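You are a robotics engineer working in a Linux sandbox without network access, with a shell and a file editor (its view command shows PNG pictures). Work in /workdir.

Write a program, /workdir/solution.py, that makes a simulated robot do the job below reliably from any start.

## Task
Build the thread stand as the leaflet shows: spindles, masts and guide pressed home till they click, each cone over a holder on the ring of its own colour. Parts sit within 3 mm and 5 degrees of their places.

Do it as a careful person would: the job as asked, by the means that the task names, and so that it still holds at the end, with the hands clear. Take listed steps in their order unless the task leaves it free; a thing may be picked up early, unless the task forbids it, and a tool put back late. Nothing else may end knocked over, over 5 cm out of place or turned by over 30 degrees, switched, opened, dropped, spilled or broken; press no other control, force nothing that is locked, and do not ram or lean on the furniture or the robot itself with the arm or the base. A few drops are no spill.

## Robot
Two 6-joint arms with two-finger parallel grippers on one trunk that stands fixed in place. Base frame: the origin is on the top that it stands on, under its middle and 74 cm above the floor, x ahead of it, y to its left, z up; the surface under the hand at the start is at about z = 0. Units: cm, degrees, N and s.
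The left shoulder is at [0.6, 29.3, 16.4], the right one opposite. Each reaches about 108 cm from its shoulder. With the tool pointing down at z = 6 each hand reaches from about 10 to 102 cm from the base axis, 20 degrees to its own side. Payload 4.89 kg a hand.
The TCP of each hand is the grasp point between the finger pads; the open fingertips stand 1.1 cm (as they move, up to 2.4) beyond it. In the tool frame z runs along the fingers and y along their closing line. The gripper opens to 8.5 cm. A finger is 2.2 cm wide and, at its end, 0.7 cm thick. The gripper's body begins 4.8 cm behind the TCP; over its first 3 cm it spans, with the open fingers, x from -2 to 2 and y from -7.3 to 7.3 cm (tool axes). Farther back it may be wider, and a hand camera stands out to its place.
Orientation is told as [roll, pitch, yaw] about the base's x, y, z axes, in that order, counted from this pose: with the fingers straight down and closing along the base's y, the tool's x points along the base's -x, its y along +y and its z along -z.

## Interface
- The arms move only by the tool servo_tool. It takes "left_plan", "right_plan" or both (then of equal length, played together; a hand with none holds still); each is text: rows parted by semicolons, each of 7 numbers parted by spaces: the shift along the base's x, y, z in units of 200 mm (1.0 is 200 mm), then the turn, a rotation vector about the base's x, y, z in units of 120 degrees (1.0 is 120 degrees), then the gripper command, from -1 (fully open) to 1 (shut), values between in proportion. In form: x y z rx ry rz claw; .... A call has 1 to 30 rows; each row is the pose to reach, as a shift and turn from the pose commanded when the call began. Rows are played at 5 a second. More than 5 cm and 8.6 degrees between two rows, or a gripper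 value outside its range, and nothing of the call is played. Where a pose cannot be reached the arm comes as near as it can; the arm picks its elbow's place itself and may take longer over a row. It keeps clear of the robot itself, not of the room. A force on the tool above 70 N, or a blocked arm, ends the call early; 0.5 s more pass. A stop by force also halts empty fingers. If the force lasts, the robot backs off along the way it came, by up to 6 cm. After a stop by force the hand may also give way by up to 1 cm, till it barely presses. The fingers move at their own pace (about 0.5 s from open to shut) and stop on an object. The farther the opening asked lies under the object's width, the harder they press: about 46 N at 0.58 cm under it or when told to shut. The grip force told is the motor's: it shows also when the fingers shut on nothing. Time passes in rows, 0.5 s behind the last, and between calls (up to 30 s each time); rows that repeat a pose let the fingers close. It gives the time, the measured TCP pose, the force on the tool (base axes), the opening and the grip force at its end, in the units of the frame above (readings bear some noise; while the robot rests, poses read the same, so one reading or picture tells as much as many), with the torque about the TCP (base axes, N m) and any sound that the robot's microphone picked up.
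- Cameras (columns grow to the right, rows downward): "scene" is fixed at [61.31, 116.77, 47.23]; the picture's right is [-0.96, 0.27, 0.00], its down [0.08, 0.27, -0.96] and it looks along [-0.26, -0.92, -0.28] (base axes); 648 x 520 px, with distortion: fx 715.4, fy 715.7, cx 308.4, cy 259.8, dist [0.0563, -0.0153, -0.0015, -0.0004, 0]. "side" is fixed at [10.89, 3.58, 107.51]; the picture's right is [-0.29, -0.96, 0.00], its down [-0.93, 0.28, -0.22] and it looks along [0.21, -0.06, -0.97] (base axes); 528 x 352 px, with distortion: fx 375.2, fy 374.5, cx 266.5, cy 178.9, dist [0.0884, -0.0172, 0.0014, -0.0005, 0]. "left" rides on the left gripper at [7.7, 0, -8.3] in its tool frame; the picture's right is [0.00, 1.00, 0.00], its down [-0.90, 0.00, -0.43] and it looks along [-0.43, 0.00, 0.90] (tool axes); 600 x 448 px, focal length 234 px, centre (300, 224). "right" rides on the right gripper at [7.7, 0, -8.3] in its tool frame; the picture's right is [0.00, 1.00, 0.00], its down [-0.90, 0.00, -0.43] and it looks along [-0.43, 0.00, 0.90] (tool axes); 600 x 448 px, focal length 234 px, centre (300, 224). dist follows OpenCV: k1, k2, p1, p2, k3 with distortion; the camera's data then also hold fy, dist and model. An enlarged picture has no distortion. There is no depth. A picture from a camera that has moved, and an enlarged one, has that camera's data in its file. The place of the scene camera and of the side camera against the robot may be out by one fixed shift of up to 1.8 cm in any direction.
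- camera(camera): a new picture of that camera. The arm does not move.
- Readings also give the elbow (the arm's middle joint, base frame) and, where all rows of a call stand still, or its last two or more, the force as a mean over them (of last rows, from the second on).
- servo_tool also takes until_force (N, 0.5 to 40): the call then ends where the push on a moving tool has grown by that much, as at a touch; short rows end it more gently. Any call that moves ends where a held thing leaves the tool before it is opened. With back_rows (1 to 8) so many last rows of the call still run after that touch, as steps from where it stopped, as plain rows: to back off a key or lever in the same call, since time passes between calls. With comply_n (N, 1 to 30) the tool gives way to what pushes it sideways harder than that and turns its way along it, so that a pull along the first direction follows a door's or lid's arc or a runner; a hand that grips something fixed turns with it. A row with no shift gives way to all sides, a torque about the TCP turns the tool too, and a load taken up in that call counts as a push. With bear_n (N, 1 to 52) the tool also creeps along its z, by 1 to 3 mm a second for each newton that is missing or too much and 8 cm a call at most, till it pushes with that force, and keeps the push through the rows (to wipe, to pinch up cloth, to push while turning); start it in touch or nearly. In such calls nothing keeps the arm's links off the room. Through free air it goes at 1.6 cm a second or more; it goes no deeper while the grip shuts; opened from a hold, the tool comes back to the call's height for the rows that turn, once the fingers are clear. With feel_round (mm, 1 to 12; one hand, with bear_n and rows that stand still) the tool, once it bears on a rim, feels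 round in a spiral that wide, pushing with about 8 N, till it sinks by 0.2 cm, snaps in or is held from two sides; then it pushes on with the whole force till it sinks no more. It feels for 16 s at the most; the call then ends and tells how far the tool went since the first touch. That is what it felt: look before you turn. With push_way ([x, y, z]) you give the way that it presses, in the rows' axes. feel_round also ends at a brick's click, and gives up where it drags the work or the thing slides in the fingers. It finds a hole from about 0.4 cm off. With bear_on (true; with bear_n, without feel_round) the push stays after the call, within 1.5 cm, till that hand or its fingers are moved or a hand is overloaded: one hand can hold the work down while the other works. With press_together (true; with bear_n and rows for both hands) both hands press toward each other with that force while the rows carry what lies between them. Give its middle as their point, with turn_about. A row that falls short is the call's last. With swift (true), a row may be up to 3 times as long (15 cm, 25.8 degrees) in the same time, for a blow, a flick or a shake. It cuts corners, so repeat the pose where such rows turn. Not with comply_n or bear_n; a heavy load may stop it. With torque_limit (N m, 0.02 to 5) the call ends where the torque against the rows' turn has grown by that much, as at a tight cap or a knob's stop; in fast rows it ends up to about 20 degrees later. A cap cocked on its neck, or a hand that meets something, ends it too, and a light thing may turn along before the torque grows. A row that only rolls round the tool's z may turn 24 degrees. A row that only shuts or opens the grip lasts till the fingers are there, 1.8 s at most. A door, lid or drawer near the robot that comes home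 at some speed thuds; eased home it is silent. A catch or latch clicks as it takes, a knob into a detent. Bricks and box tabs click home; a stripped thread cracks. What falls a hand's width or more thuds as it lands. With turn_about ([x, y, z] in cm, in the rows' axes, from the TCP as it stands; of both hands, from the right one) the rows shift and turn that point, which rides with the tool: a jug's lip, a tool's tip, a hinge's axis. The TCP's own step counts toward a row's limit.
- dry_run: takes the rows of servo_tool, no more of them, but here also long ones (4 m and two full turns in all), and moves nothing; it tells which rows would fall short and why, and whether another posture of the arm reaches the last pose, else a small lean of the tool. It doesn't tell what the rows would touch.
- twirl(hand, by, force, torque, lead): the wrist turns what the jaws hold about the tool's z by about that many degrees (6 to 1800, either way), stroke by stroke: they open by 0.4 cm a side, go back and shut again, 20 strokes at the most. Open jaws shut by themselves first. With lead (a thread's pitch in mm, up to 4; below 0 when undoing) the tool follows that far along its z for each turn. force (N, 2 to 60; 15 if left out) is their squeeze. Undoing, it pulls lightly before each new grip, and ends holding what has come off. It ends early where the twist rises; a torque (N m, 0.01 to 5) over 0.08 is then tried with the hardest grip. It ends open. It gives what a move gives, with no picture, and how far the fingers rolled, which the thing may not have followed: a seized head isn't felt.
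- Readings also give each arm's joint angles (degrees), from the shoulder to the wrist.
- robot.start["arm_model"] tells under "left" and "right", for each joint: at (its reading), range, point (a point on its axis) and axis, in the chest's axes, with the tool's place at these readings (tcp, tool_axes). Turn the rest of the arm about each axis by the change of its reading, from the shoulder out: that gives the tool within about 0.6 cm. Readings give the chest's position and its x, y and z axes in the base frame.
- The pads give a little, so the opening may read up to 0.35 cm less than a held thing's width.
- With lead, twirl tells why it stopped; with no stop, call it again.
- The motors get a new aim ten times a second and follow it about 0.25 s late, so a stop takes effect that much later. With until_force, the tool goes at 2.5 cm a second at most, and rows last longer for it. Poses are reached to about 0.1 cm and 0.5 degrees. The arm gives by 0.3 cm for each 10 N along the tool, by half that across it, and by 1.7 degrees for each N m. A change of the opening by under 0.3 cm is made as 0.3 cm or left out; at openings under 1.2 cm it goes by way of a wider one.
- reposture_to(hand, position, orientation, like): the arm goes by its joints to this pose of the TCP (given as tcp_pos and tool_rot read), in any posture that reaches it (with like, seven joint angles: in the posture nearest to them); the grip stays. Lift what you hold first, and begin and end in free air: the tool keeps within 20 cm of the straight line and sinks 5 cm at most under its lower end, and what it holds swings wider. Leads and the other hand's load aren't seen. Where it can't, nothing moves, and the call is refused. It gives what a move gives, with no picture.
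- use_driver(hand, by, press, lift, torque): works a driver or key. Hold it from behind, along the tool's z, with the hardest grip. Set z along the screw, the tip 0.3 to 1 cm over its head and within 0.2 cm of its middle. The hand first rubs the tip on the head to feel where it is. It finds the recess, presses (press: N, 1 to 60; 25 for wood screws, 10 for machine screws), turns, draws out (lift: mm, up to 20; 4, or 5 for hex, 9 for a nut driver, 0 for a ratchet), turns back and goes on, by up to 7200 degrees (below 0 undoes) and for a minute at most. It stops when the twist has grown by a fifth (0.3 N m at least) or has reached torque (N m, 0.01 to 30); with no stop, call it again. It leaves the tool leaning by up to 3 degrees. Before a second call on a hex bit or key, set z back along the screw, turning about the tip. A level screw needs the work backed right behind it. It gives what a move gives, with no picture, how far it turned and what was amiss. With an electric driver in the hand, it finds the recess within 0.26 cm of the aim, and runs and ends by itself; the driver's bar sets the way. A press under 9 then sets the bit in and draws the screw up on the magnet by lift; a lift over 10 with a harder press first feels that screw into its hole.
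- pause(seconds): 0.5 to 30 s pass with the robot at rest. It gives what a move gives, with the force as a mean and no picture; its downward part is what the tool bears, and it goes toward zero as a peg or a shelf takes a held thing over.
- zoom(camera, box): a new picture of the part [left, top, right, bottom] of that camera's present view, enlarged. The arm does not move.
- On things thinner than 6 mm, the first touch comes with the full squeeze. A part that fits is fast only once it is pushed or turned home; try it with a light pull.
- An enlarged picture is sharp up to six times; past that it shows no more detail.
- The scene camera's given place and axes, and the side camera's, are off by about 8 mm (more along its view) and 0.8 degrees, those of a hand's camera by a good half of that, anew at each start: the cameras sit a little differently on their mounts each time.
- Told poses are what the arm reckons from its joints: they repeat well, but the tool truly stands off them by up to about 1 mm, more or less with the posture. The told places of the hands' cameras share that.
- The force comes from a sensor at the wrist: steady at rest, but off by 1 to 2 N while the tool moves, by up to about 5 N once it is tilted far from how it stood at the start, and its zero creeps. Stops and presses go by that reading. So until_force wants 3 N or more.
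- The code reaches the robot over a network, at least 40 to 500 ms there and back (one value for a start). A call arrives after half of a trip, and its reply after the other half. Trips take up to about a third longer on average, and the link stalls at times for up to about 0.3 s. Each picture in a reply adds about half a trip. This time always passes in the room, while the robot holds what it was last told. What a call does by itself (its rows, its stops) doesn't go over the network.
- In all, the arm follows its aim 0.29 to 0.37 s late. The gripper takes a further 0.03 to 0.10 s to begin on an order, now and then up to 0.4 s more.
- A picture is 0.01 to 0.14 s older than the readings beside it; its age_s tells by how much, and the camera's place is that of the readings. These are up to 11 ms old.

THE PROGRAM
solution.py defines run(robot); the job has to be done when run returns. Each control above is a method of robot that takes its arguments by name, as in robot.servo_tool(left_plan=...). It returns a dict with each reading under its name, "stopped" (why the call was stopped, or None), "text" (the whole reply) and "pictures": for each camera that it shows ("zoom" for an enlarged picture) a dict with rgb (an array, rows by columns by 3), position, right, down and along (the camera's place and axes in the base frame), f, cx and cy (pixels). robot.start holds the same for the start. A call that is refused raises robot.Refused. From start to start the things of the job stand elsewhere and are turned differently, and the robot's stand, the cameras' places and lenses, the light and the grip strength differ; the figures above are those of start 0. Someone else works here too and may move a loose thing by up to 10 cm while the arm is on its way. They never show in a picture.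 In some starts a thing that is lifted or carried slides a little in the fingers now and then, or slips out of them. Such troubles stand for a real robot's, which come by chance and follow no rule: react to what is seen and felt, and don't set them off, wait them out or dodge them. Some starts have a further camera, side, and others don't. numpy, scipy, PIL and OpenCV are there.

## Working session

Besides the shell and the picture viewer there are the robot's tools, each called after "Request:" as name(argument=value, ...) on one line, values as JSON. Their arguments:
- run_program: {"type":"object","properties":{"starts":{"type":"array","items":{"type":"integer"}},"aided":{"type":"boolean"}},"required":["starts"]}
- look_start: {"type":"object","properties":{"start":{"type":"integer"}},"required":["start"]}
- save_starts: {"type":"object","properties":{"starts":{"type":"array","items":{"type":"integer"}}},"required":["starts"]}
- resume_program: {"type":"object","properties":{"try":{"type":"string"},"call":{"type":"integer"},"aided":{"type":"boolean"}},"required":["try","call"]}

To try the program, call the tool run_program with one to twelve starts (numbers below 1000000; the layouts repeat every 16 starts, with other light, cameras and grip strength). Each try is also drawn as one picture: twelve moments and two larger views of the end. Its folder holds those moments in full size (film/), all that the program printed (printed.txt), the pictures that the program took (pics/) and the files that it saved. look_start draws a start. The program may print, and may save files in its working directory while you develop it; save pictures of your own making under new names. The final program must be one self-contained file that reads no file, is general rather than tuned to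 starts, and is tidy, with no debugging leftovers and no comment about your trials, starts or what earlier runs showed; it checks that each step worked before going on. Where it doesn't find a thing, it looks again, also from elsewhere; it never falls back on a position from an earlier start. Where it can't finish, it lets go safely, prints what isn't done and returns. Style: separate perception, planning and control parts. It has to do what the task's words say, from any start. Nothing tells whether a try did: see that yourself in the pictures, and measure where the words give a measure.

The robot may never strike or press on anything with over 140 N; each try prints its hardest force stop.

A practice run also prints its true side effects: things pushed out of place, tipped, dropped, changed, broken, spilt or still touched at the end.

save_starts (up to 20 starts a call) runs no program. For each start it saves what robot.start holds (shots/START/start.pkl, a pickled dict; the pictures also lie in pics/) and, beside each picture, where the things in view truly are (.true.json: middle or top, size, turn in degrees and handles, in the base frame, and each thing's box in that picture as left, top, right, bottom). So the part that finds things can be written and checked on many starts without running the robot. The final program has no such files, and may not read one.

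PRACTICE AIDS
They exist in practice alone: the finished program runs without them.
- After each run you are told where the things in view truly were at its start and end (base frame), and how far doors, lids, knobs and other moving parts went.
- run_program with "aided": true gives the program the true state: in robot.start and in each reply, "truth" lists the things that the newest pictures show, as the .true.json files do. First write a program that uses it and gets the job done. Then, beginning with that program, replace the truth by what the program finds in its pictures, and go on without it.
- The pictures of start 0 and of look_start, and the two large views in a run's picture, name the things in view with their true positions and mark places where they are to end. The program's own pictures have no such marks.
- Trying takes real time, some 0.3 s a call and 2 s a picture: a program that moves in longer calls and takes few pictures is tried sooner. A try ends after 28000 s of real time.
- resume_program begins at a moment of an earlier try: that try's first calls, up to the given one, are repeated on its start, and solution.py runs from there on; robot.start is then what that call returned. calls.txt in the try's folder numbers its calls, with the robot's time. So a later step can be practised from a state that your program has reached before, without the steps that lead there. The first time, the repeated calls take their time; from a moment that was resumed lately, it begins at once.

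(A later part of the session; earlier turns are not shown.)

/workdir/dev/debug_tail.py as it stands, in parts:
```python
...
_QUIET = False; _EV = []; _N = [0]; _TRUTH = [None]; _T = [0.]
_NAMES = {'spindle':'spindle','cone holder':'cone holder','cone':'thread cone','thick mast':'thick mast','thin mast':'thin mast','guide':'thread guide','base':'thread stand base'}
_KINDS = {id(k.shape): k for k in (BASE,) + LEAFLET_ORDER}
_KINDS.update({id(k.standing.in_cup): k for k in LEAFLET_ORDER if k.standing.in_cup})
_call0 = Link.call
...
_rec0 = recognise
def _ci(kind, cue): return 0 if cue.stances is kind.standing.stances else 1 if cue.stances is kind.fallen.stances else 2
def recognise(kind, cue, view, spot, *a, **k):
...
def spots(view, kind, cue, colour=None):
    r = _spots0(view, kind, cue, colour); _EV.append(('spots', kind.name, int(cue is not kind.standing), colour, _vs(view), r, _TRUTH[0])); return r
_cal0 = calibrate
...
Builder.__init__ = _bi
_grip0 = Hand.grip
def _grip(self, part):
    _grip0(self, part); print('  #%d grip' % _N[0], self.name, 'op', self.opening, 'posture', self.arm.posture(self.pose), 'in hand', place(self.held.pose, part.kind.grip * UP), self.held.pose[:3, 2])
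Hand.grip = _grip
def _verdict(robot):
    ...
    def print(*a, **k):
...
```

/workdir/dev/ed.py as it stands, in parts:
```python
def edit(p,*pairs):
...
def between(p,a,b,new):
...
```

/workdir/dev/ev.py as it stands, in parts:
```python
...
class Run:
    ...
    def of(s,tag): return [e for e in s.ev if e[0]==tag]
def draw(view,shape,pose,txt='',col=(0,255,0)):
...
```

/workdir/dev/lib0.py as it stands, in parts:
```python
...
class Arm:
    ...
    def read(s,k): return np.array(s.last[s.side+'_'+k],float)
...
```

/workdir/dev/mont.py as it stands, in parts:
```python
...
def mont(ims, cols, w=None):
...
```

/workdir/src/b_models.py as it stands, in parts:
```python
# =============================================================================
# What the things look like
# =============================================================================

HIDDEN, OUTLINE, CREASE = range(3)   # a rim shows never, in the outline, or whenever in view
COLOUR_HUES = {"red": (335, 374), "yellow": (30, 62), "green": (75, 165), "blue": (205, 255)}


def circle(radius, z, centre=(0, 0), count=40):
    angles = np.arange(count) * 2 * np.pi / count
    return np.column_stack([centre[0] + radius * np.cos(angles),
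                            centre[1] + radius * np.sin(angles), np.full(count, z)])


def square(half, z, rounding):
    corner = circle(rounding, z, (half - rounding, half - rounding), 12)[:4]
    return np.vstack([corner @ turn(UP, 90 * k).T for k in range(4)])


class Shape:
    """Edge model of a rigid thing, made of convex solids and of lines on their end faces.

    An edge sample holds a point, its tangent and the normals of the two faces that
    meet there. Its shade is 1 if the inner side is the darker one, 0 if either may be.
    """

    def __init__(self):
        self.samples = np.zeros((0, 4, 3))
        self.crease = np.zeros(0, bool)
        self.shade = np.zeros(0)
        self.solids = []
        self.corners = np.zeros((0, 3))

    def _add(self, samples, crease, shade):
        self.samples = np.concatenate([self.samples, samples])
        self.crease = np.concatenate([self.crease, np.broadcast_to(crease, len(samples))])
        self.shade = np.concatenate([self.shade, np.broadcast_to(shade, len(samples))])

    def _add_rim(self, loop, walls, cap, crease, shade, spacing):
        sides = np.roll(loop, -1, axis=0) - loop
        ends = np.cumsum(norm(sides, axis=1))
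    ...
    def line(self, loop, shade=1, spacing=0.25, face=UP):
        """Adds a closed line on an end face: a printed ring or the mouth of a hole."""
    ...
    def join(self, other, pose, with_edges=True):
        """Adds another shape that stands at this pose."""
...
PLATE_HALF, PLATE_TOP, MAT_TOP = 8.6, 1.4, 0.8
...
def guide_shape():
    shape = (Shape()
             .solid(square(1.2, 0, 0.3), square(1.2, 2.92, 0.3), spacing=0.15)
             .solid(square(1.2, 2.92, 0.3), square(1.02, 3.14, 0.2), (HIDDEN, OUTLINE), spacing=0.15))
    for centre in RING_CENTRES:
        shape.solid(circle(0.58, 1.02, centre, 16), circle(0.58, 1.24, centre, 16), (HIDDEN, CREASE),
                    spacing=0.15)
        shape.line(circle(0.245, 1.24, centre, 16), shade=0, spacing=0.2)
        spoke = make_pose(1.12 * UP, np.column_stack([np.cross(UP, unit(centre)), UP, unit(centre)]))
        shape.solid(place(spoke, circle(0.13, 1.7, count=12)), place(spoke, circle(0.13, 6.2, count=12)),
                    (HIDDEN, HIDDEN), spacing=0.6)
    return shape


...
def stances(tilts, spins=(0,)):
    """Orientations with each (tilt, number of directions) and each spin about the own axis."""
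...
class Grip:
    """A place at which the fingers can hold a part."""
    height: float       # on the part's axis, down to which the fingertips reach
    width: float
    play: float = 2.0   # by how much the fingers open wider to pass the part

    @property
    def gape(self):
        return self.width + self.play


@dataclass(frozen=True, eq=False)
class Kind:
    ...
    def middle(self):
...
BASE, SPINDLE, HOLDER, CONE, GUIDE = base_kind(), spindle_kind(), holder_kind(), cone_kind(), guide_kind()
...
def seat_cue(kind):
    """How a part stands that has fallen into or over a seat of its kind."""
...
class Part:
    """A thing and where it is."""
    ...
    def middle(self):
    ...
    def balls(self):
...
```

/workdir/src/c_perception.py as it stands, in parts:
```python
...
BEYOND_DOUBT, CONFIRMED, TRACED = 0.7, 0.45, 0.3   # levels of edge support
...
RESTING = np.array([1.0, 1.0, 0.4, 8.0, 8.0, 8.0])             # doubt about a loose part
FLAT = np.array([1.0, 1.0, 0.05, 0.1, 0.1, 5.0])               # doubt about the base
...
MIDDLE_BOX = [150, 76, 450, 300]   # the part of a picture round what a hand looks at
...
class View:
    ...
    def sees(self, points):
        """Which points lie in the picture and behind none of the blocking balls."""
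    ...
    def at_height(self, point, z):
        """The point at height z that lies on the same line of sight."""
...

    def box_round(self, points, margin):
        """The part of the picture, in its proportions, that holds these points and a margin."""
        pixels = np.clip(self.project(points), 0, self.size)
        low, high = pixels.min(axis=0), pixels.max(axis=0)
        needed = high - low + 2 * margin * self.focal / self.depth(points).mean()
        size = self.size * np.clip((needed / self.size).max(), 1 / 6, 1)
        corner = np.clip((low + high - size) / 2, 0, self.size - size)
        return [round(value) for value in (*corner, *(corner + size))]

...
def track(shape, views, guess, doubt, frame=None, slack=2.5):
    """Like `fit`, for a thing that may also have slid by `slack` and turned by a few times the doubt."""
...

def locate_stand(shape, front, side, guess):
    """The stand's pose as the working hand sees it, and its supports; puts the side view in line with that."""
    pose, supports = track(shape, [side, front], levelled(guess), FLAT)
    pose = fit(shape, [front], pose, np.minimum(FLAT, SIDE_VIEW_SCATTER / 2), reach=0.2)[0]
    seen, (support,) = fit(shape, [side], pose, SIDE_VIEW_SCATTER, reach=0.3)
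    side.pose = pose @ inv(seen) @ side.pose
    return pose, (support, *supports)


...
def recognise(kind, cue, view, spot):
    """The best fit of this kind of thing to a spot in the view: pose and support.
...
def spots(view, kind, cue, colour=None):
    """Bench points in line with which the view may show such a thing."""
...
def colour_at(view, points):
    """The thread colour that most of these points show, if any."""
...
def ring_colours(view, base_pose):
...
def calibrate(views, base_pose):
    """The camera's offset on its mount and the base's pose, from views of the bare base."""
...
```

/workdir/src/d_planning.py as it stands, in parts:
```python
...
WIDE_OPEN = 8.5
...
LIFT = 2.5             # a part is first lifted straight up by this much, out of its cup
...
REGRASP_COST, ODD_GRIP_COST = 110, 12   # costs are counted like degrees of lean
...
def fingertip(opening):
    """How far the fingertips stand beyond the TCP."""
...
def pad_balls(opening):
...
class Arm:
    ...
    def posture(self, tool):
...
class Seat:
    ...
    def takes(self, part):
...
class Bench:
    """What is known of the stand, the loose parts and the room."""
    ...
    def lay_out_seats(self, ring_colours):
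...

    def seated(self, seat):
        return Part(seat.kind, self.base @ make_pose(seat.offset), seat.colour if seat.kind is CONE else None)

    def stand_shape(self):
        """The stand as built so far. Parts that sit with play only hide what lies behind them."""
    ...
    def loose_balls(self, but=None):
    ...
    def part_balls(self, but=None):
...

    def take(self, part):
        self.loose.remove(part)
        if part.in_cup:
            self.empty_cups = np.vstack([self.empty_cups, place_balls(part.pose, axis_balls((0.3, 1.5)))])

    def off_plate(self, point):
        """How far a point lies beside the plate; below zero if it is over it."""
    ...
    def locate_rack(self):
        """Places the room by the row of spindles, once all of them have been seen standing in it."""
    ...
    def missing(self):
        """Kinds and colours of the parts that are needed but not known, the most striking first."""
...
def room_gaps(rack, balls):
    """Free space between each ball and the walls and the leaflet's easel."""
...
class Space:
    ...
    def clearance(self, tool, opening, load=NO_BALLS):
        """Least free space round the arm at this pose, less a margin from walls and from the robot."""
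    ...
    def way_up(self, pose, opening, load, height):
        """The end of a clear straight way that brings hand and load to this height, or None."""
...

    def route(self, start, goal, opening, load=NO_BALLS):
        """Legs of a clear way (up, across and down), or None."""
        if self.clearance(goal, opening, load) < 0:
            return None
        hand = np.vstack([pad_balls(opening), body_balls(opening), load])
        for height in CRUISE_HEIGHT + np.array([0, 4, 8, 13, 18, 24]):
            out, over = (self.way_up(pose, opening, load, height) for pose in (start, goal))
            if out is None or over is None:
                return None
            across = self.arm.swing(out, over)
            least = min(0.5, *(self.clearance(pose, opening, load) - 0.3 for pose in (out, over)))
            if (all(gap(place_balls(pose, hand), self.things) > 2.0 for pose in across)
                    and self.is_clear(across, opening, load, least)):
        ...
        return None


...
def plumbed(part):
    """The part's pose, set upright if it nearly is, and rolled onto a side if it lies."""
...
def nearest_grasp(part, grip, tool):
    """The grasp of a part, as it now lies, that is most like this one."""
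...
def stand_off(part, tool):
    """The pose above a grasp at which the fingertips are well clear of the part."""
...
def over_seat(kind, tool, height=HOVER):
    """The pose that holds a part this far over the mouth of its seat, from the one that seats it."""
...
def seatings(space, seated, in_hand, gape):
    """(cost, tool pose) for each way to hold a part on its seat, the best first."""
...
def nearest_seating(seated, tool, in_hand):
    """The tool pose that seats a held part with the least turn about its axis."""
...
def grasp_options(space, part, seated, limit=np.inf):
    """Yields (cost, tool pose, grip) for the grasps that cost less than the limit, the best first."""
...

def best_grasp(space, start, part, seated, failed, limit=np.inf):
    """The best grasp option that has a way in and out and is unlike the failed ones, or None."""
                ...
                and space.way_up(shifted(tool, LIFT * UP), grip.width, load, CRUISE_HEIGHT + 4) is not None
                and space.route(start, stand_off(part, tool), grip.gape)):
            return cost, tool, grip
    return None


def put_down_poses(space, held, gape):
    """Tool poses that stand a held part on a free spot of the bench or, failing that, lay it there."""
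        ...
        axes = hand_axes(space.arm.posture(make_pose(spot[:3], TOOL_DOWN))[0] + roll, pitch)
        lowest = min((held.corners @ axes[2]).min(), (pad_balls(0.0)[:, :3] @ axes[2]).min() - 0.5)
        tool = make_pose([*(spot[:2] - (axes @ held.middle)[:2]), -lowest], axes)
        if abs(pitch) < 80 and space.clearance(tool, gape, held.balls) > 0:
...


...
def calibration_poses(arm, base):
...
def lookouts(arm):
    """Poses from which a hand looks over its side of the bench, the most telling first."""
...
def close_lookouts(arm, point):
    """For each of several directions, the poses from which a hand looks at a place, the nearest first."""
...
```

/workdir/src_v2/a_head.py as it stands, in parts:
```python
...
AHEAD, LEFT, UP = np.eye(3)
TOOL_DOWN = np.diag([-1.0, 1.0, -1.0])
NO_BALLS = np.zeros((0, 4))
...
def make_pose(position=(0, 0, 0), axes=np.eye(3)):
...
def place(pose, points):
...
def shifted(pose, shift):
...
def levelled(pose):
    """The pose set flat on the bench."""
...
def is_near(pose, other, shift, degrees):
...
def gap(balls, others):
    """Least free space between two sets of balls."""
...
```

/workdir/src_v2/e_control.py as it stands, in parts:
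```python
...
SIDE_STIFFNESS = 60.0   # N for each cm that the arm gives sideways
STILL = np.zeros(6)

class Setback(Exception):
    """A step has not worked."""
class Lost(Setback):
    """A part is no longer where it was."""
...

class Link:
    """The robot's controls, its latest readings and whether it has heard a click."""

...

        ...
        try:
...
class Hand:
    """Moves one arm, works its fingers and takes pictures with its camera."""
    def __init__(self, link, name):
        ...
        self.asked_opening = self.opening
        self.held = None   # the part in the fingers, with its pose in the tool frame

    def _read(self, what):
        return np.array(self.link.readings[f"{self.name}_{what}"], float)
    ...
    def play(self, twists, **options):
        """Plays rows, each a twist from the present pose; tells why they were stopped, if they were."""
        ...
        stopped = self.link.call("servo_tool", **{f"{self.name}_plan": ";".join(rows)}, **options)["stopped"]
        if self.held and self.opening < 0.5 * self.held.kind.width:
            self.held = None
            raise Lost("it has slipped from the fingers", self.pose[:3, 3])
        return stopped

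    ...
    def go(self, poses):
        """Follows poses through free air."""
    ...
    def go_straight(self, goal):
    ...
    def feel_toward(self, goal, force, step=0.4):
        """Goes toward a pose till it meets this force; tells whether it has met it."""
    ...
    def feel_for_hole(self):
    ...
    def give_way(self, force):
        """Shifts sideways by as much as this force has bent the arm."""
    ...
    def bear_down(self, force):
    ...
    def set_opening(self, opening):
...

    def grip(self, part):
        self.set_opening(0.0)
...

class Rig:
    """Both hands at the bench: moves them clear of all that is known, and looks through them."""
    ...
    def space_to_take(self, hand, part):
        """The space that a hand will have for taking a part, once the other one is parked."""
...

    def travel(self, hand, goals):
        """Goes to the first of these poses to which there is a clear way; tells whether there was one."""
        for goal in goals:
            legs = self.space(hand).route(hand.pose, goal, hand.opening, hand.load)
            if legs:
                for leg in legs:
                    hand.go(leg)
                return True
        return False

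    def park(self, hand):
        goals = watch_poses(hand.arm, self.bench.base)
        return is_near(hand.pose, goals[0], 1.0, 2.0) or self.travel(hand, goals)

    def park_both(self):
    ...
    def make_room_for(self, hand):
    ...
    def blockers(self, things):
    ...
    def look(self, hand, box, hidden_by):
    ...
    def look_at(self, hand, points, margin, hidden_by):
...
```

```bash
cd /workdir; python3 - <<'E'
import sys; sys.path.insert(0,'/workdir/dev')
from ed import *
edit('src/d_planning.py',
('''        lowest = min((held.corners @ axes[2]).min(), (pad_balls(0.0)[:, :3] @ axes[2]).min() - 0.5)
        tool = make_pose([*(spot[:2] - (axes @ held.middle)[:2]), -lowest], axes)''',
'''        tool = make_pose([*(spot[:2] - (axes @ held.middle)[:2]), -(held.corners @ axes[2]).min()], axes)'''))
edit('src/c_perception.py',
('def locate_stand(shape, front, side, guess):','def locate_stand(shape, front, side, guess, slack):'),
('track(shape, [side, front], levelled(guess), FLAT)','track(shape, [side, front], levelled(guess), FLAT, slack=slack)'))
edit('src/e_control.py',
('STILL = np.zeros(6)','EMPTY = 0.4             # fingers that are shut farther hold nothing\nSTILL = np.zeros(6)'),
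('''class Link:''','''class Stuck(Exception):
    """The job cannot be finished."""


class Link:'''),
('''        self.held = None   # the part in the fingers, with its pose in the tool frame
''','''        self.held = None   # the part in the fingers, with its pose in the tool frame
        self.grip = None
'''),
('''    def box_round(self, points, margin):''','''    @property
    def carried(self):
        """The held part with its pose in the base frame."""
        return replace(self.held, pose=self.pose @ self.held.pose)

    def box_round(self, points, margin):'''),
('''        if self.held and self.opening < 0.5 * self.held.kind.width:
            self.held = None
            raise Lost("it has slipped from the fingers", self.pose[:3, 3])
        return stopped''','''        if self.held and self.opening < EMPTY:
            raise Lost("it has slipped from the fingers", self.release().middle)
        if self.held and "left the tool" in str(stopped):
            self.play([STILL] * 3)
        return stopped'''))
between('src/e_control.py','    def grip(self, part)','class Rig','''    def close_on(self, part, grip):
        self.set_opening(0.0)
        opening = self.opening
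        if abs(opening - grip.width) > 0.3 + 0.12 * grip.width:
            self.set_opening(grip.gape)
            raise Setback(f"the fingers shut to {opening:.1f} cm, which is not its width")
        self.held, self.grip = Part(part.kind, inv(self.pose) @ plumbed(part), part.colour), grip

    def release(self):
        """Opens the fingers; gives the part where it was let go."""
        part, self.held = self.carried, None
        self.set_opening(self.grip.gape)
        return part


''')
open('src/f_job.py','w').write('''# =============================================================================
# The job
# =============================================================================

IN_FINGERS = np.array([0.6, 0.15, 0.6, 4.0, 8.0, 4.0])
ON_SEAT = np.array([0.5, 0.5, 0.1, 0.5, 0.5, 5.0])
ATTEMPTS = 12
SEAT_TOLERANCE = 0.22


class Scout:
    """Finds and measures things, and keeps the bench up to date."""

    def __init__(self, rig):
        self.rig, self.bench = rig, rig.bench
        self.dismissed = []
        self.vain_searches = 0

    def tour(self, near=None):
        """Yields a hand at each lookout: first round this place, then all over the bench."""
        rig = self.rig
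        stops = [(hand, [pose]) for poses in zip(*(lookouts(hand.arm) for hand in rig.hands))
                 for hand, pose in zip(rig.hands, poses)]
        if near is not None:
            hand = max(rig.hands, key=lambda hand: hand.arm.side * near[1])
            stops = [(hand, poses) for poses in close_lookouts(hand.arm, near)] + stops
        for hand, poses in stops:
            if rig.travel(hand, poses, WIDE_OPEN) or rig.make_room_for(hand) and rig.travel(hand, poses, WIDE_OPEN):
                yield hand

    def find_base(self):
        for hand in chain(self.rig.hands, self.tour()):
            for spot in spots(self.rig.look(hand, None, NO_BALLS), BASE, BASE.at_first)[:3]:
                view = self.rig.look_at(hand, spot[None], 13.0, NO_BALLS)
                pose, support = recognise(BASE, BASE.at_first, view, spot)
                if support > BASE.at_first.proof:
                    self.bench.base = pose
                    return
        raise Setback("it is nowhere to be seen")

    def calibrate_cameras(self):
        """Looks at the bare base from all round: this places cameras and base, and shows the colours."""
        votes = []
        for hand in self.rig.hands:
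            self.rig.make_room_for(hand)
            corners = place(self.bench.base, BASE.shape.corners)
            views = [self.rig.look_at(hand, corners, 0.5, NO_BALLS)
                     for pose in calibration_poses(hand.arm, self.bench.base) if self.rig.travel(hand, [pose])]
            mount, base, good = calibrate(views, self.bench.base)
            if good < 2:
                raise Setback(f"the {hand.name} camera has had no good look at it")
            hand.mount, self.bench.base = mount, base
            votes += [ring_colours(view, base) for view in views]
        votes = [colours for colours in votes if set(colours) == set(COLOUR_HUES)]
        if not votes:
            raise Setback("the colours of its rings cannot be told apart")
        self.bench.lay_out_seats(max(votes, key=votes.count))

    def examine(self, hand, spot, kind, cue, colour):
        """Enlarges a spot and notes the part that it turns out to be; gives that part, if any."""
        extent = norm(kind.shape.corners - cue.height * UP, axis=1).max()
        view = self.rig.look_at(hand, spot[None], extent + cue.slack + 0.5, self.bench.part_balls())
        pose, support = recognise(kind, cue, view, spot)
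        if support > cue.proof and colour in (None, colour_at(view, place(pose, circle(2.0, 4.4)))):
            part = Part(kind, pose, colour, cue.in_cup)
            if self.bench.has_room_for(part):
                self.bench.loose.append(part)
                return part
        return None

    def leads(self, view, kind, cue, colour):
        """Spots in a view that nothing known explains; those dismissed before come last."""
        height = cue.floor + cue.height * cue.stances[0][2, 2] + cue.radius / 2
        found = [view.at_height(spot, height) for spot in spots(view, kind, cue, colour)]
        view = copy(view)
        view.blockers = self.bench.part_balls()
        found = [spot for spot in found
                 if view.sees(spot[None]) and room_gaps(self.bench.rack, np.append(spot, 0)[None]) > -0.5]
        return sorted(found, key=lambda spot: sum(cue is its_cue and norm(spot - other) < 1.5
                                                  for its_cue, other in self.dismissed))

    def seek(self, hand, view, kind, cue, colour, also_on_plate):
        """Follows up the leads that a view gives to parts of one kind."""
        misses = Counter()
        for spot in self.leads(view, kind, cue, colour):
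            floor = max(cue.floor, PLATE_TOP)
            raised = view.at_height(spot, spot[2] + floor - cue.floor)
            at_plate = self.bench.off_plate(raised) < 0.8
            if misses[at_plate] > 2 or at_plate and (cue.in_cup or not also_on_plate):
                continue
            if self.bench.off_plate(raised) < 0:
                part = self.examine(hand, raised, kind, replace(cue, floor=floor), colour)
            else:
                part = self.examine(hand, spot, kind, cue, colour)
            if not part:
                misses[at_plate] += 1
                self.dismissed.append((cue, spot))
            elif (kind, colour) not in self.bench.missing():
                return

    def survey(self):
        """Finds the parts as they stand at first."""
        for hand in self.tour():
            view = self.rig.look(hand, None, NO_BALLS)
            for kind, colour in self.bench.missing():
                self.seek(hand, view, kind, kind.at_first, colour, also_on_plate=False)
                self.bench.locate_rack()
            if not self.bench.missing():
                return

    def look_round(self, hand, kind, colour):
        """Seeks a missing part from where the hand is; tells whether it has been found."""
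        for seat in self.bench.doubtful_seats:
            if self.examine(hand, self.bench.seated(seat).pose[:3, 3], kind, seat_cue(kind), colour):
                return True
        for box in (MIDDLE_BOX, None):
            view = self.rig.look(hand, box, NO_BALLS)
            for cue in kind.astray:
                known = len(self.bench.loose)
                self.seek(hand, view, kind, cue, colour, also_on_plate=True)
                if len(self.bench.loose) > known:
                    return True
        return False

    def search(self, wanted, near):
        """Seeks a part like this one, however it has come to rest, also on the free seats."""
        bench = self.bench
        bench.doubtful_seats = [seat for seat in bench.free_seats(wanted.kind)
                                if near is None or norm((bench.seated(seat).middle - near)[:2]) < 5]
        try:
            watchers = self.rig.hands if bench.doubtful_seats and self.rig.park_both() else []
            found = any(self.look_round(hand, wanted.kind, wanted.colour) for hand in chain(watchers, self.tour(near)))
        finally:
            bench.doubtful_seats = []
        self.vain_searches = 0 if found else self.vain_searches + 1
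        if self.vain_searches > 1:
            raise Stuck(f"a {wanted.kind.name} is nowhere to be seen")

    def confirm(self, hand, part, earlier=()):
        """Measures a loose part anew from close by, and forgets it if it has gone."""
        view = self.rig.look_at(hand, part.corners, 1.5, self.bench.part_balls(but=part))
        pose, supports = track(part.in_cup or part.kind.shape, [*earlier, view], part.pose, RESTING)
        if max(supports) < CONFIRMED or supports[-1] < TRACED:
            self.bench.loose.remove(part)
            raise Lost("it is no longer where it was seen", part.middle)
        part.pose = pose
        return view

    def measure_stand(self, hand, part):
        """Places the stand anew as this hand sees it; gives the other hand's view of it and of the part."""
        bench, shape = self.bench, self.bench.stand_shape()
        hidden_by = np.vstack([bench.loose_balls(), part.balls])
        for margin in (0.0, 11.0, 0.0):
            corners = place(bench.base, shape.corners)
            front = self.rig.look_at(hand, corners, margin, hidden_by)
            side = self.rig.look_at(self.rig.other(hand), np.vstack([corners, part.corners]), margin, hidden_by)
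            pose, supports = locate_stand(shape, front, side, bench.base, margin + 1.5)
            if max(supports) > CONFIRMED:
                bench.base = pose
                if not margin:
                    return side
        raise Setback("the stand is no longer where it was seen")

    def measure_on_stand(self, hand, part, doubt, frame=None):
        """Pose of a part at the stand and its best support, as both hands see it against the stand."""
        side = self.measure_stand(hand, part)
        side.blockers = self.rig.blockers(self.bench.part_balls(but=part))
        close = self.rig.look_at(hand, part.corners, 1.0, self.bench.part_balls(but=part))
        pose, supports = track(part.kind.shape, [side, close], part.pose, doubt, frame)
        return pose, max(supports)

    def measure_held(self, hand):
        pose, support = self.measure_on_stand(hand, hand.carried, IN_FINGERS, hand.pose)
        if support < TRACED:
            raise Setback("it cannot be made out in the fingers")
        hand.held.pose = inv(hand.pose) @ pose

    def measure_released(self, hand, part):
        part.pose, support = self.measure_on_stand(hand, part, ON_SEAT)
        if support < CONFIRMED:
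            self.bench.loose.remove(part)
            raise Lost("it is not to be seen on its seat", part.middle)


class Builder:
    """Takes the parts and sets them on the stand."""

    def __init__(self, robot):
        self.rig = Rig(robot)
        self.bench = self.rig.bench
        self.scout = Scout(self.rig)
        self.failed_grasps = []
        self.misses = 0
        self.lost_at = None

    def choose(self, seat):
        """The part for a seat, with the hand, the tool pose and the grip that take it best.

        What lies on the plate is in the way, and is taken first.
        """
        parts = [part for part in self.bench.loose if seat.takes(part)]
        for group in ([part for part in parts if self.bench.off_plate(part.middle) < 0], parts):
            limit, best = np.inf, None
            for part in group:
                for hand in sorted(self.rig.hands, key=lambda hand: -hand.arm.side * part.middle[1]):
                    option = best_grasp(self.rig.space_to_take(hand, part), hand.pose, part,
                                        self.bench.seated(seat), self.failed_grasps, limit)
                    if option:
                        limit, best = option[0], (part, hand, *option[1:])
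            if best:
                return best
        self.failed_grasps = []
        raise Setback("neither hand can get at it" if parts else "it has not been found")

    def pick(self, seat):
        part, hand, tool, grip = self.choose(seat)
        self.rig.make_room_for(hand)
        self.failed_grasps.append(tool)
        if not self.rig.travel(hand, [stand_off(part, tool)], grip.gape):
            raise Setback("the way to it is blocked")
        first = self.scout.confirm(hand, part)
        tool = self.failed_grasps[-1] = nearest_grasp(part, grip, tool)
        hand.go_straight(shifted(stand_off(part, tool), -1.2 * UP))
        if hand.feel_toward(shifted(tool, -0.6 * part.lies * UP), 6):
            if hand.pose[2, 3] > tool[2, 3] + 1.0:
                raise Setback("the fingers met something on the way down")
            hand.go_straight(shifted(hand.pose, (0.08 + fingertip(grip.width) - fingertip(grip.gape)) * UP))
        self.scout.confirm(hand, part, [first])
        hand.close_on(part, grip)
        self.bench.take(part)
        self.rig.link.clicked = False
        if hand.feel_toward(shifted(hand.pose, LIFT * UP), 25, 0.5):
            self.let_go(hand)
            raise Setback("it is caught on something")
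        self.failed_grasps.pop()
        return hand

    def let_go(self, hand):
        part = hand.release()
        self.bench.loose.append(part)
        return part

    def put_down(self, hand, tools):
        if not self.rig.travel(hand, (shifted(tool, LIFT * UP) for tool in tools)):
            raise Setback("there is no room to put it down")
        hand.feel_toward(shifted(hand.pose, -(LIFT + 1.0) * UP), 4, 0.25)
        hand.go_straight(stand_off(self.let_go(hand), hand.pose))

    def put_down_for_regrasp(self, hand, seat):
        """Puts the held part down, if possible so that it can then be taken to its seat."""
        space, held = self.rig.space(hand), hand.held
        tools = list(put_down_poses(space, held, hand.grip.gape))
        handy = (tool for tool in tools if any(grasp_options(space, replace(held, pose=tool @ held.pose),
                                                             self.bench.seated(seat), REGRASP_COST)))
        self.put_down(hand, chain(handy, tools))

    def line_up(self, hand, seat):
        """Brings the held part over its seat; gives the tool pose that seats it."""
        for _ in range(3):
            options = seatings(self.rig.space(hand), self.bench.seated(seat), hand.held.pose, hand.grip.gape)
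            if not self.rig.travel(hand, [over_seat(seat.kind, tool) for _, tool in options]):
                self.put_down_for_regrasp(hand, seat)
                raise Setback("it had to be put down for another grasp")
            self.scout.measure_held(hand)
            tool = nearest_seating(self.bench.seated(seat), hand.pose, hand.held.pose)
            if is_near(hand.pose, over_seat(seat.kind, tool), 1.0, 6.0):
                return tool
        raise Setback("it keeps shifting in the fingers")

    def lower(self, hand, seat, tool):
        """Lets the part down into or over its seat till it rests there."""
        hand.go_straight(over_seat(seat.kind, tool, 0.9))
        hand.go_straight(over_seat(seat.kind, tool, 0.4))
        weight = hand.force
        for force in (5, 10, 10, 12):
            hand.feel_toward(shifted(hand.pose, (tool[2, 3] - 0.3 - hand.pose[2, 3]) * UP), force, 0.25)
            height = hand.pose[2, 3] - tool[2, 3]
            if height < 0.45 or self.rig.link.clicked:
                return
            if height < seat.kind.mouth - seat.kind.home - 0.15:
                hand.give_way(hand.force - weight)
            elif self.misses:
                hand.feel_for_hole()
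            else:
                break
        self.misses += 1
        raise Setback("it does not go onto its seat")

    def press_in_grip(self, hand):
        for force in (12, 22, 32):
            if self.rig.link.clicked or not hand.feel_toward(shifted(hand.pose, -(0.5 + force / 25) * UP), force, 0.13):
                return

    def press_from_above(self, hand, part):
        """Presses a part that stands in its seat with the shut fingertips."""
        under_tips = make_pose((part.kind.length + fingertip(0.0)) * UP, TOOL_DOWN)
        options = seatings(self.rig.space(hand, part), part, under_tips, 0.0)
        if not self.rig.travel(hand, [shifted(tool, 1.5 * UP) for _, tool in options], 0.0):
            raise Setback("the way to its top is blocked")
        if hand.feel_toward(shifted(hand.pose, -2.2 * UP), 5):
            for force in (25, 38, 52):
                if not self.rig.link.clicked:
                    hand.bear_down(force)
        hand.go_straight(shifted(hand.pose, 3.0 * UP))

    def set_down(self, hand, seat):
        self.lower(hand, seat, self.line_up(hand, seat))
        if seat.kind.clicks:
            self.press_in_grip(hand)
        part = self.let_go(hand)
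        part.pose = self.bench.seated(seat).pose
        hand.go_straight(stand_off(part, hand.pose))
        if not seat.kind.clicks:
            self.scout.measure_released(hand, part)
        elif not self.rig.link.clicked:
            self.press_from_above(hand, part)

    def accept_seated(self, kind):
        """Counts a loose part that sits right on a free seat as built in."""
        for seat, part in product(self.bench.free_seats(kind), list(self.bench.loose)):
            off = part.middle - self.bench.seated(seat).middle
            if kind.clicks:
                sits = self.rig.link.clicked and norm(off) < 1.0
            else:
                sits = norm(off[:2]) < SEAT_TOLERANCE and abs(off[2]) < 0.3 and part.tilt < 5
            if sits and seat.takes(part):
                self.bench.loose.remove(part)
                seat.filled, self.rig.link.clicked = True, False

    def back_off(self):
        for hand in self.rig.hands:
            if self.rig.space(hand).clearance(hand.pose, hand.opening, hand.load) < 1.0:
                hand.feel_toward(shifted(hand.pose, 3 * UP), 25, 0.5)

    def attempt(self, seat):
        """Tries to fill a seat, starting from whatever state the last attempt has left."""
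        self.back_off()
        hand = next((hand for hand in self.rig.hands if hand.held), None)
        if not hand and (self.lost_at is not None or not any(map(seat.takes, self.bench.loose))):
            self.scout.search(self.bench.seated(seat), self.lost_at)
            self.lost_at = None
            self.accept_seated(seat.kind)
        if not seat.filled:
            self.set_down(hand or self.pick(seat), seat)

    def fill(self, seat):
        self.failed_grasps, self.misses = [], 0
        for _ in range(ATTEMPTS):
            try:
                self.attempt(seat)
            except Setback as setback:
                print(f"{seat}: {setback}")
                if isinstance(setback, Lost):
                    self.lost_at = setback.place
            self.accept_seated(seat.kind)
            if seat.filled:
                return
        raise Stuck(f"the {seat} could not be set")

    def get_bearings(self):
        for _ in range(3):
            try:
                self.rig.park_both()
                if not self.bench.seats:
                    self.scout.find_base()
                    self.scout.calibrate_cameras()
                self.scout.survey()
                return
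            except Setback as setback:
                print(f"base: {setback}")
        raise Stuck("the base could not be measured")

    def build(self):
        self.get_bearings()
        for seat in self.bench.seats:
            if not seat.filled:
                self.fill(seat)

    def withdraw(self):
        """Puts down whatever is still held and takes both hands clear."""
        for _ in range(3):
            try:
                self.back_off()
                for hand in self.rig.hands:
                    if hand.held:
                        self.put_down(hand, put_down_poses(self.rig.space(hand), hand.held, hand.grip.gape))
                if self.rig.park_both():
                    return
            except Setback as setback:
                print(f"withdrawing: {setback}")


def run(robot):
    builder = Builder(robot)
    try:
        builder.build()
        print("The thread stand is built.")
    except Stuck as reason:
        left = [str(seat) for seat in builder.bench.seats if not seat.filled]
        print(f"Stopped, since {reason}. Not done: {', '.join(left) or 'everything'}.")
    builder.withdraw()
''')
edit('src/e_control.py',
('''    def travel(self, hand, goals):
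        """Goes to the first of these poses to which there is a clear way; tells whether there was one."""
        for goal in goals:
            legs = self.space(hand).route(hand.pose, goal, hand.opening, hand.load)
            if legs:
                for leg in legs:
                    hand.go(leg)
                return True
        return False
''','''    def travel(self, hand, goals, opening=None):
        """Goes to the first of these poses to which there is a clear way; tells whether there was one.

        The fingers take the given opening once they are up in free air.
        """
        openings = hand.opening, hand.opening if opening is None else opening
        for goal in goals:
            legs = self.space(hand).route(hand.pose, goal, openings, hand.load)
            if legs:
                up, across, down = legs
                hand.go(up)
                if opening is not None:
                    hand.set_opening(opening)
                hand.go(across)
                hand.go(down)
                return True
        return False
'''),
('''or self.travel(hand, goals)''','''or self.travel(hand, goals, None if hand.held else WIDE_OPEN)'''))
edit('src/d_planning.py',
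('''    def route(self, start, goal, opening, load=NO_BALLS):
        """Legs of a clear way (up, across and down), or None."""
''','''    def route(self, start, goal, openings, load=NO_BALLS):
        """Legs of a clear way (up, across and down), or None. The opening changes after the first leg."""
        opening = openings[1]
'''),
('''(self.way_up(pose, opening, load, height) for pose in (start, goal))''','''self.way_up(start, openings[0], load, height), self.way_up(goal, opening, load, height)'''),
('def best_grasp(space, start, part, seated, failed, limit=np.inf):','def best_grasp(space, start, part, seated, failed, limit):'),
('space.route(start, stand_off(part, tool), grip.gape)','space.route(start, stand_off(part, tool), (grip.gape, grip.gape))'),
('''    def seated(self, seat):''','''    def free_seats(self, kind):
        return [seat for seat in self.seats if seat.kind is kind and not seat.filled]

    def seated(self, seat):'''),
('''    def take(self, part):''','''    def has_room_for(self, part):
        """Whether a part can be there: neither in the bench nor in a known part."""
        return part.corners[:, 2].min() > -0.8 and gap(part.balls, self.loose_balls()) > -1.4 * part.balls[:, 3].min()

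    def take(self, part):'''))
edit('src/b_models.py',
('''(HIDDEN, OUTLINE), spacing=0.15))
    for centre''','''(HIDDEN, OUTLINE), spacing=0.15)
             .line(square(0.55, 0, 0.02), spacing=0.08, face=-UP))
    for centre'''),
('''centre, 16), (HIDDEN, CREASE),
                    spacing=0.15)''','''centre, 16), (HIDDEN, CREASE),
                    spacing=0.15)
        shape.line(circle(0.58, 1.02, centre, 16), shade=0, spacing=0.15, face=-UP)'''))
s=open('dev/debug_tail.py').read()
s=s.replace('k.standing','k.at_first').replace("def _ci(kind, cue): return 0 if cue.stances is kind.standing.stances else 1 if cue.stances is kind.fallen.stances else 2","def _ci(kind, cue): return next((i for i, c in enumerate((kind.at_first, *kind.astray)) if c.stances is cue.stances), 9)")
s=s.replace("int(cue is not kind.standing)","_ci(kind, cue)")
s=s.replace('''_grip0 = Hand.grip
def _grip(self, part):
    _grip0(self, part); print('  #%d grip' % _N[0], self.name, 'op', self.opening, 'posture', self.arm.posture(self.pose), 'in hand', place(self.held.pose, part.kind.grip * UP), self.held.pose[:3, 2])
Hand.grip = _grip''','''_grip0 = Hand.close_on
def _grip(self, part, grip):
    print('  #%d grip' % _N[0], self.name, (grip.height, grip.play), 'posture', self.arm.posture(self.pose), 'in hand', place(inv(self.pose) @ part.pose, grip.height * UP), (inv(self.pose) @ part.pose)[:3, 2]); _grip0(self, part, grip)
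Hand.close_on = _grip''')
open('dev/debug_tail.py','w').write(s)
E
cd dev; cat > q1.py <<'E'
from ev import *
ims=[]
for st in (14,7,6,12):
    r=Run(11,st); b=r.of('bench')[0]; B=Bench(); B.base=b[1]
    for e in [e for e in r.of('shot') if e[1]['name']=='thread guide'][:8 if st==14 else 3]:
        v=r.view(e[2]); c=np.array(e[1]['centre']); t0=time.time(); cue=GUIDE.astray[0]
        if B.off_plate(c)<0: cue=replace(cue,floor=1.4)
        pose,s=recognise(GUIDE,cue,v,c+(.3,.3,.5)); p=Part(GUIDE,pose); print(st,'%.2f'%s,p.middle-c,'%.0f'%p.tilt,e[1]['tilt'],'%.1f s'%(time.time()-t0))
        if st==14 and len(ims)<3: ims.append(draw(v,GUIDE.shape,pose))
cv2.imwrite('a.png',mont(ims,3))
E
python3 q1.py
```

```text
14 0.79 [-0.08  0.   -0.05] 179 179 2.5 s
14 0.63 [-0.04 -0.03 -0.02] 179 179 2.3 s
14 0.81 [-0.05 -0.   -0.01] 179 179 2.5 s
14 0.74 [-0.07  0.03 -0.04] 179 179 2.4 s
14 0.71 [-0.07  0.04 -0.05] 179 179 2.3 s
14 0.77 [-0.07 -0.02 -0.06] 179 179 2.4 s
14 0.68 [-0.07  0.07 -0.06] 179 179 2.2 s
14 0.68 [-0.05 -0.02 -0.06] 179 179 2.3 s
7 0.71 [-0.01 -0.03  0.08] 13 14 2.5 s
7 0.50 [-0.    0.05  0.11] 16 14 2.2 s
7 0.74 [ 0.03  0.01 -0.02] 13 14 2.5 s
6 0.52 [-0.05 -0.13  0.14] 1 3 1.8 s
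6 0.41 [-0.1  -0.11 -0.  ] 1 3 1.6 s
6 0.74 [0.   0.   0.01] 3 3 1.5 s
12 0.64 [ 0.11 -0.13  0.05] 2 4 1.4 s
12 0.62 [ 0.09 -0.16  0.02] 1 4 1.4 s
12 0.76 [ 0.03 -0.05 -0.01] 4 4 1.4 s
```

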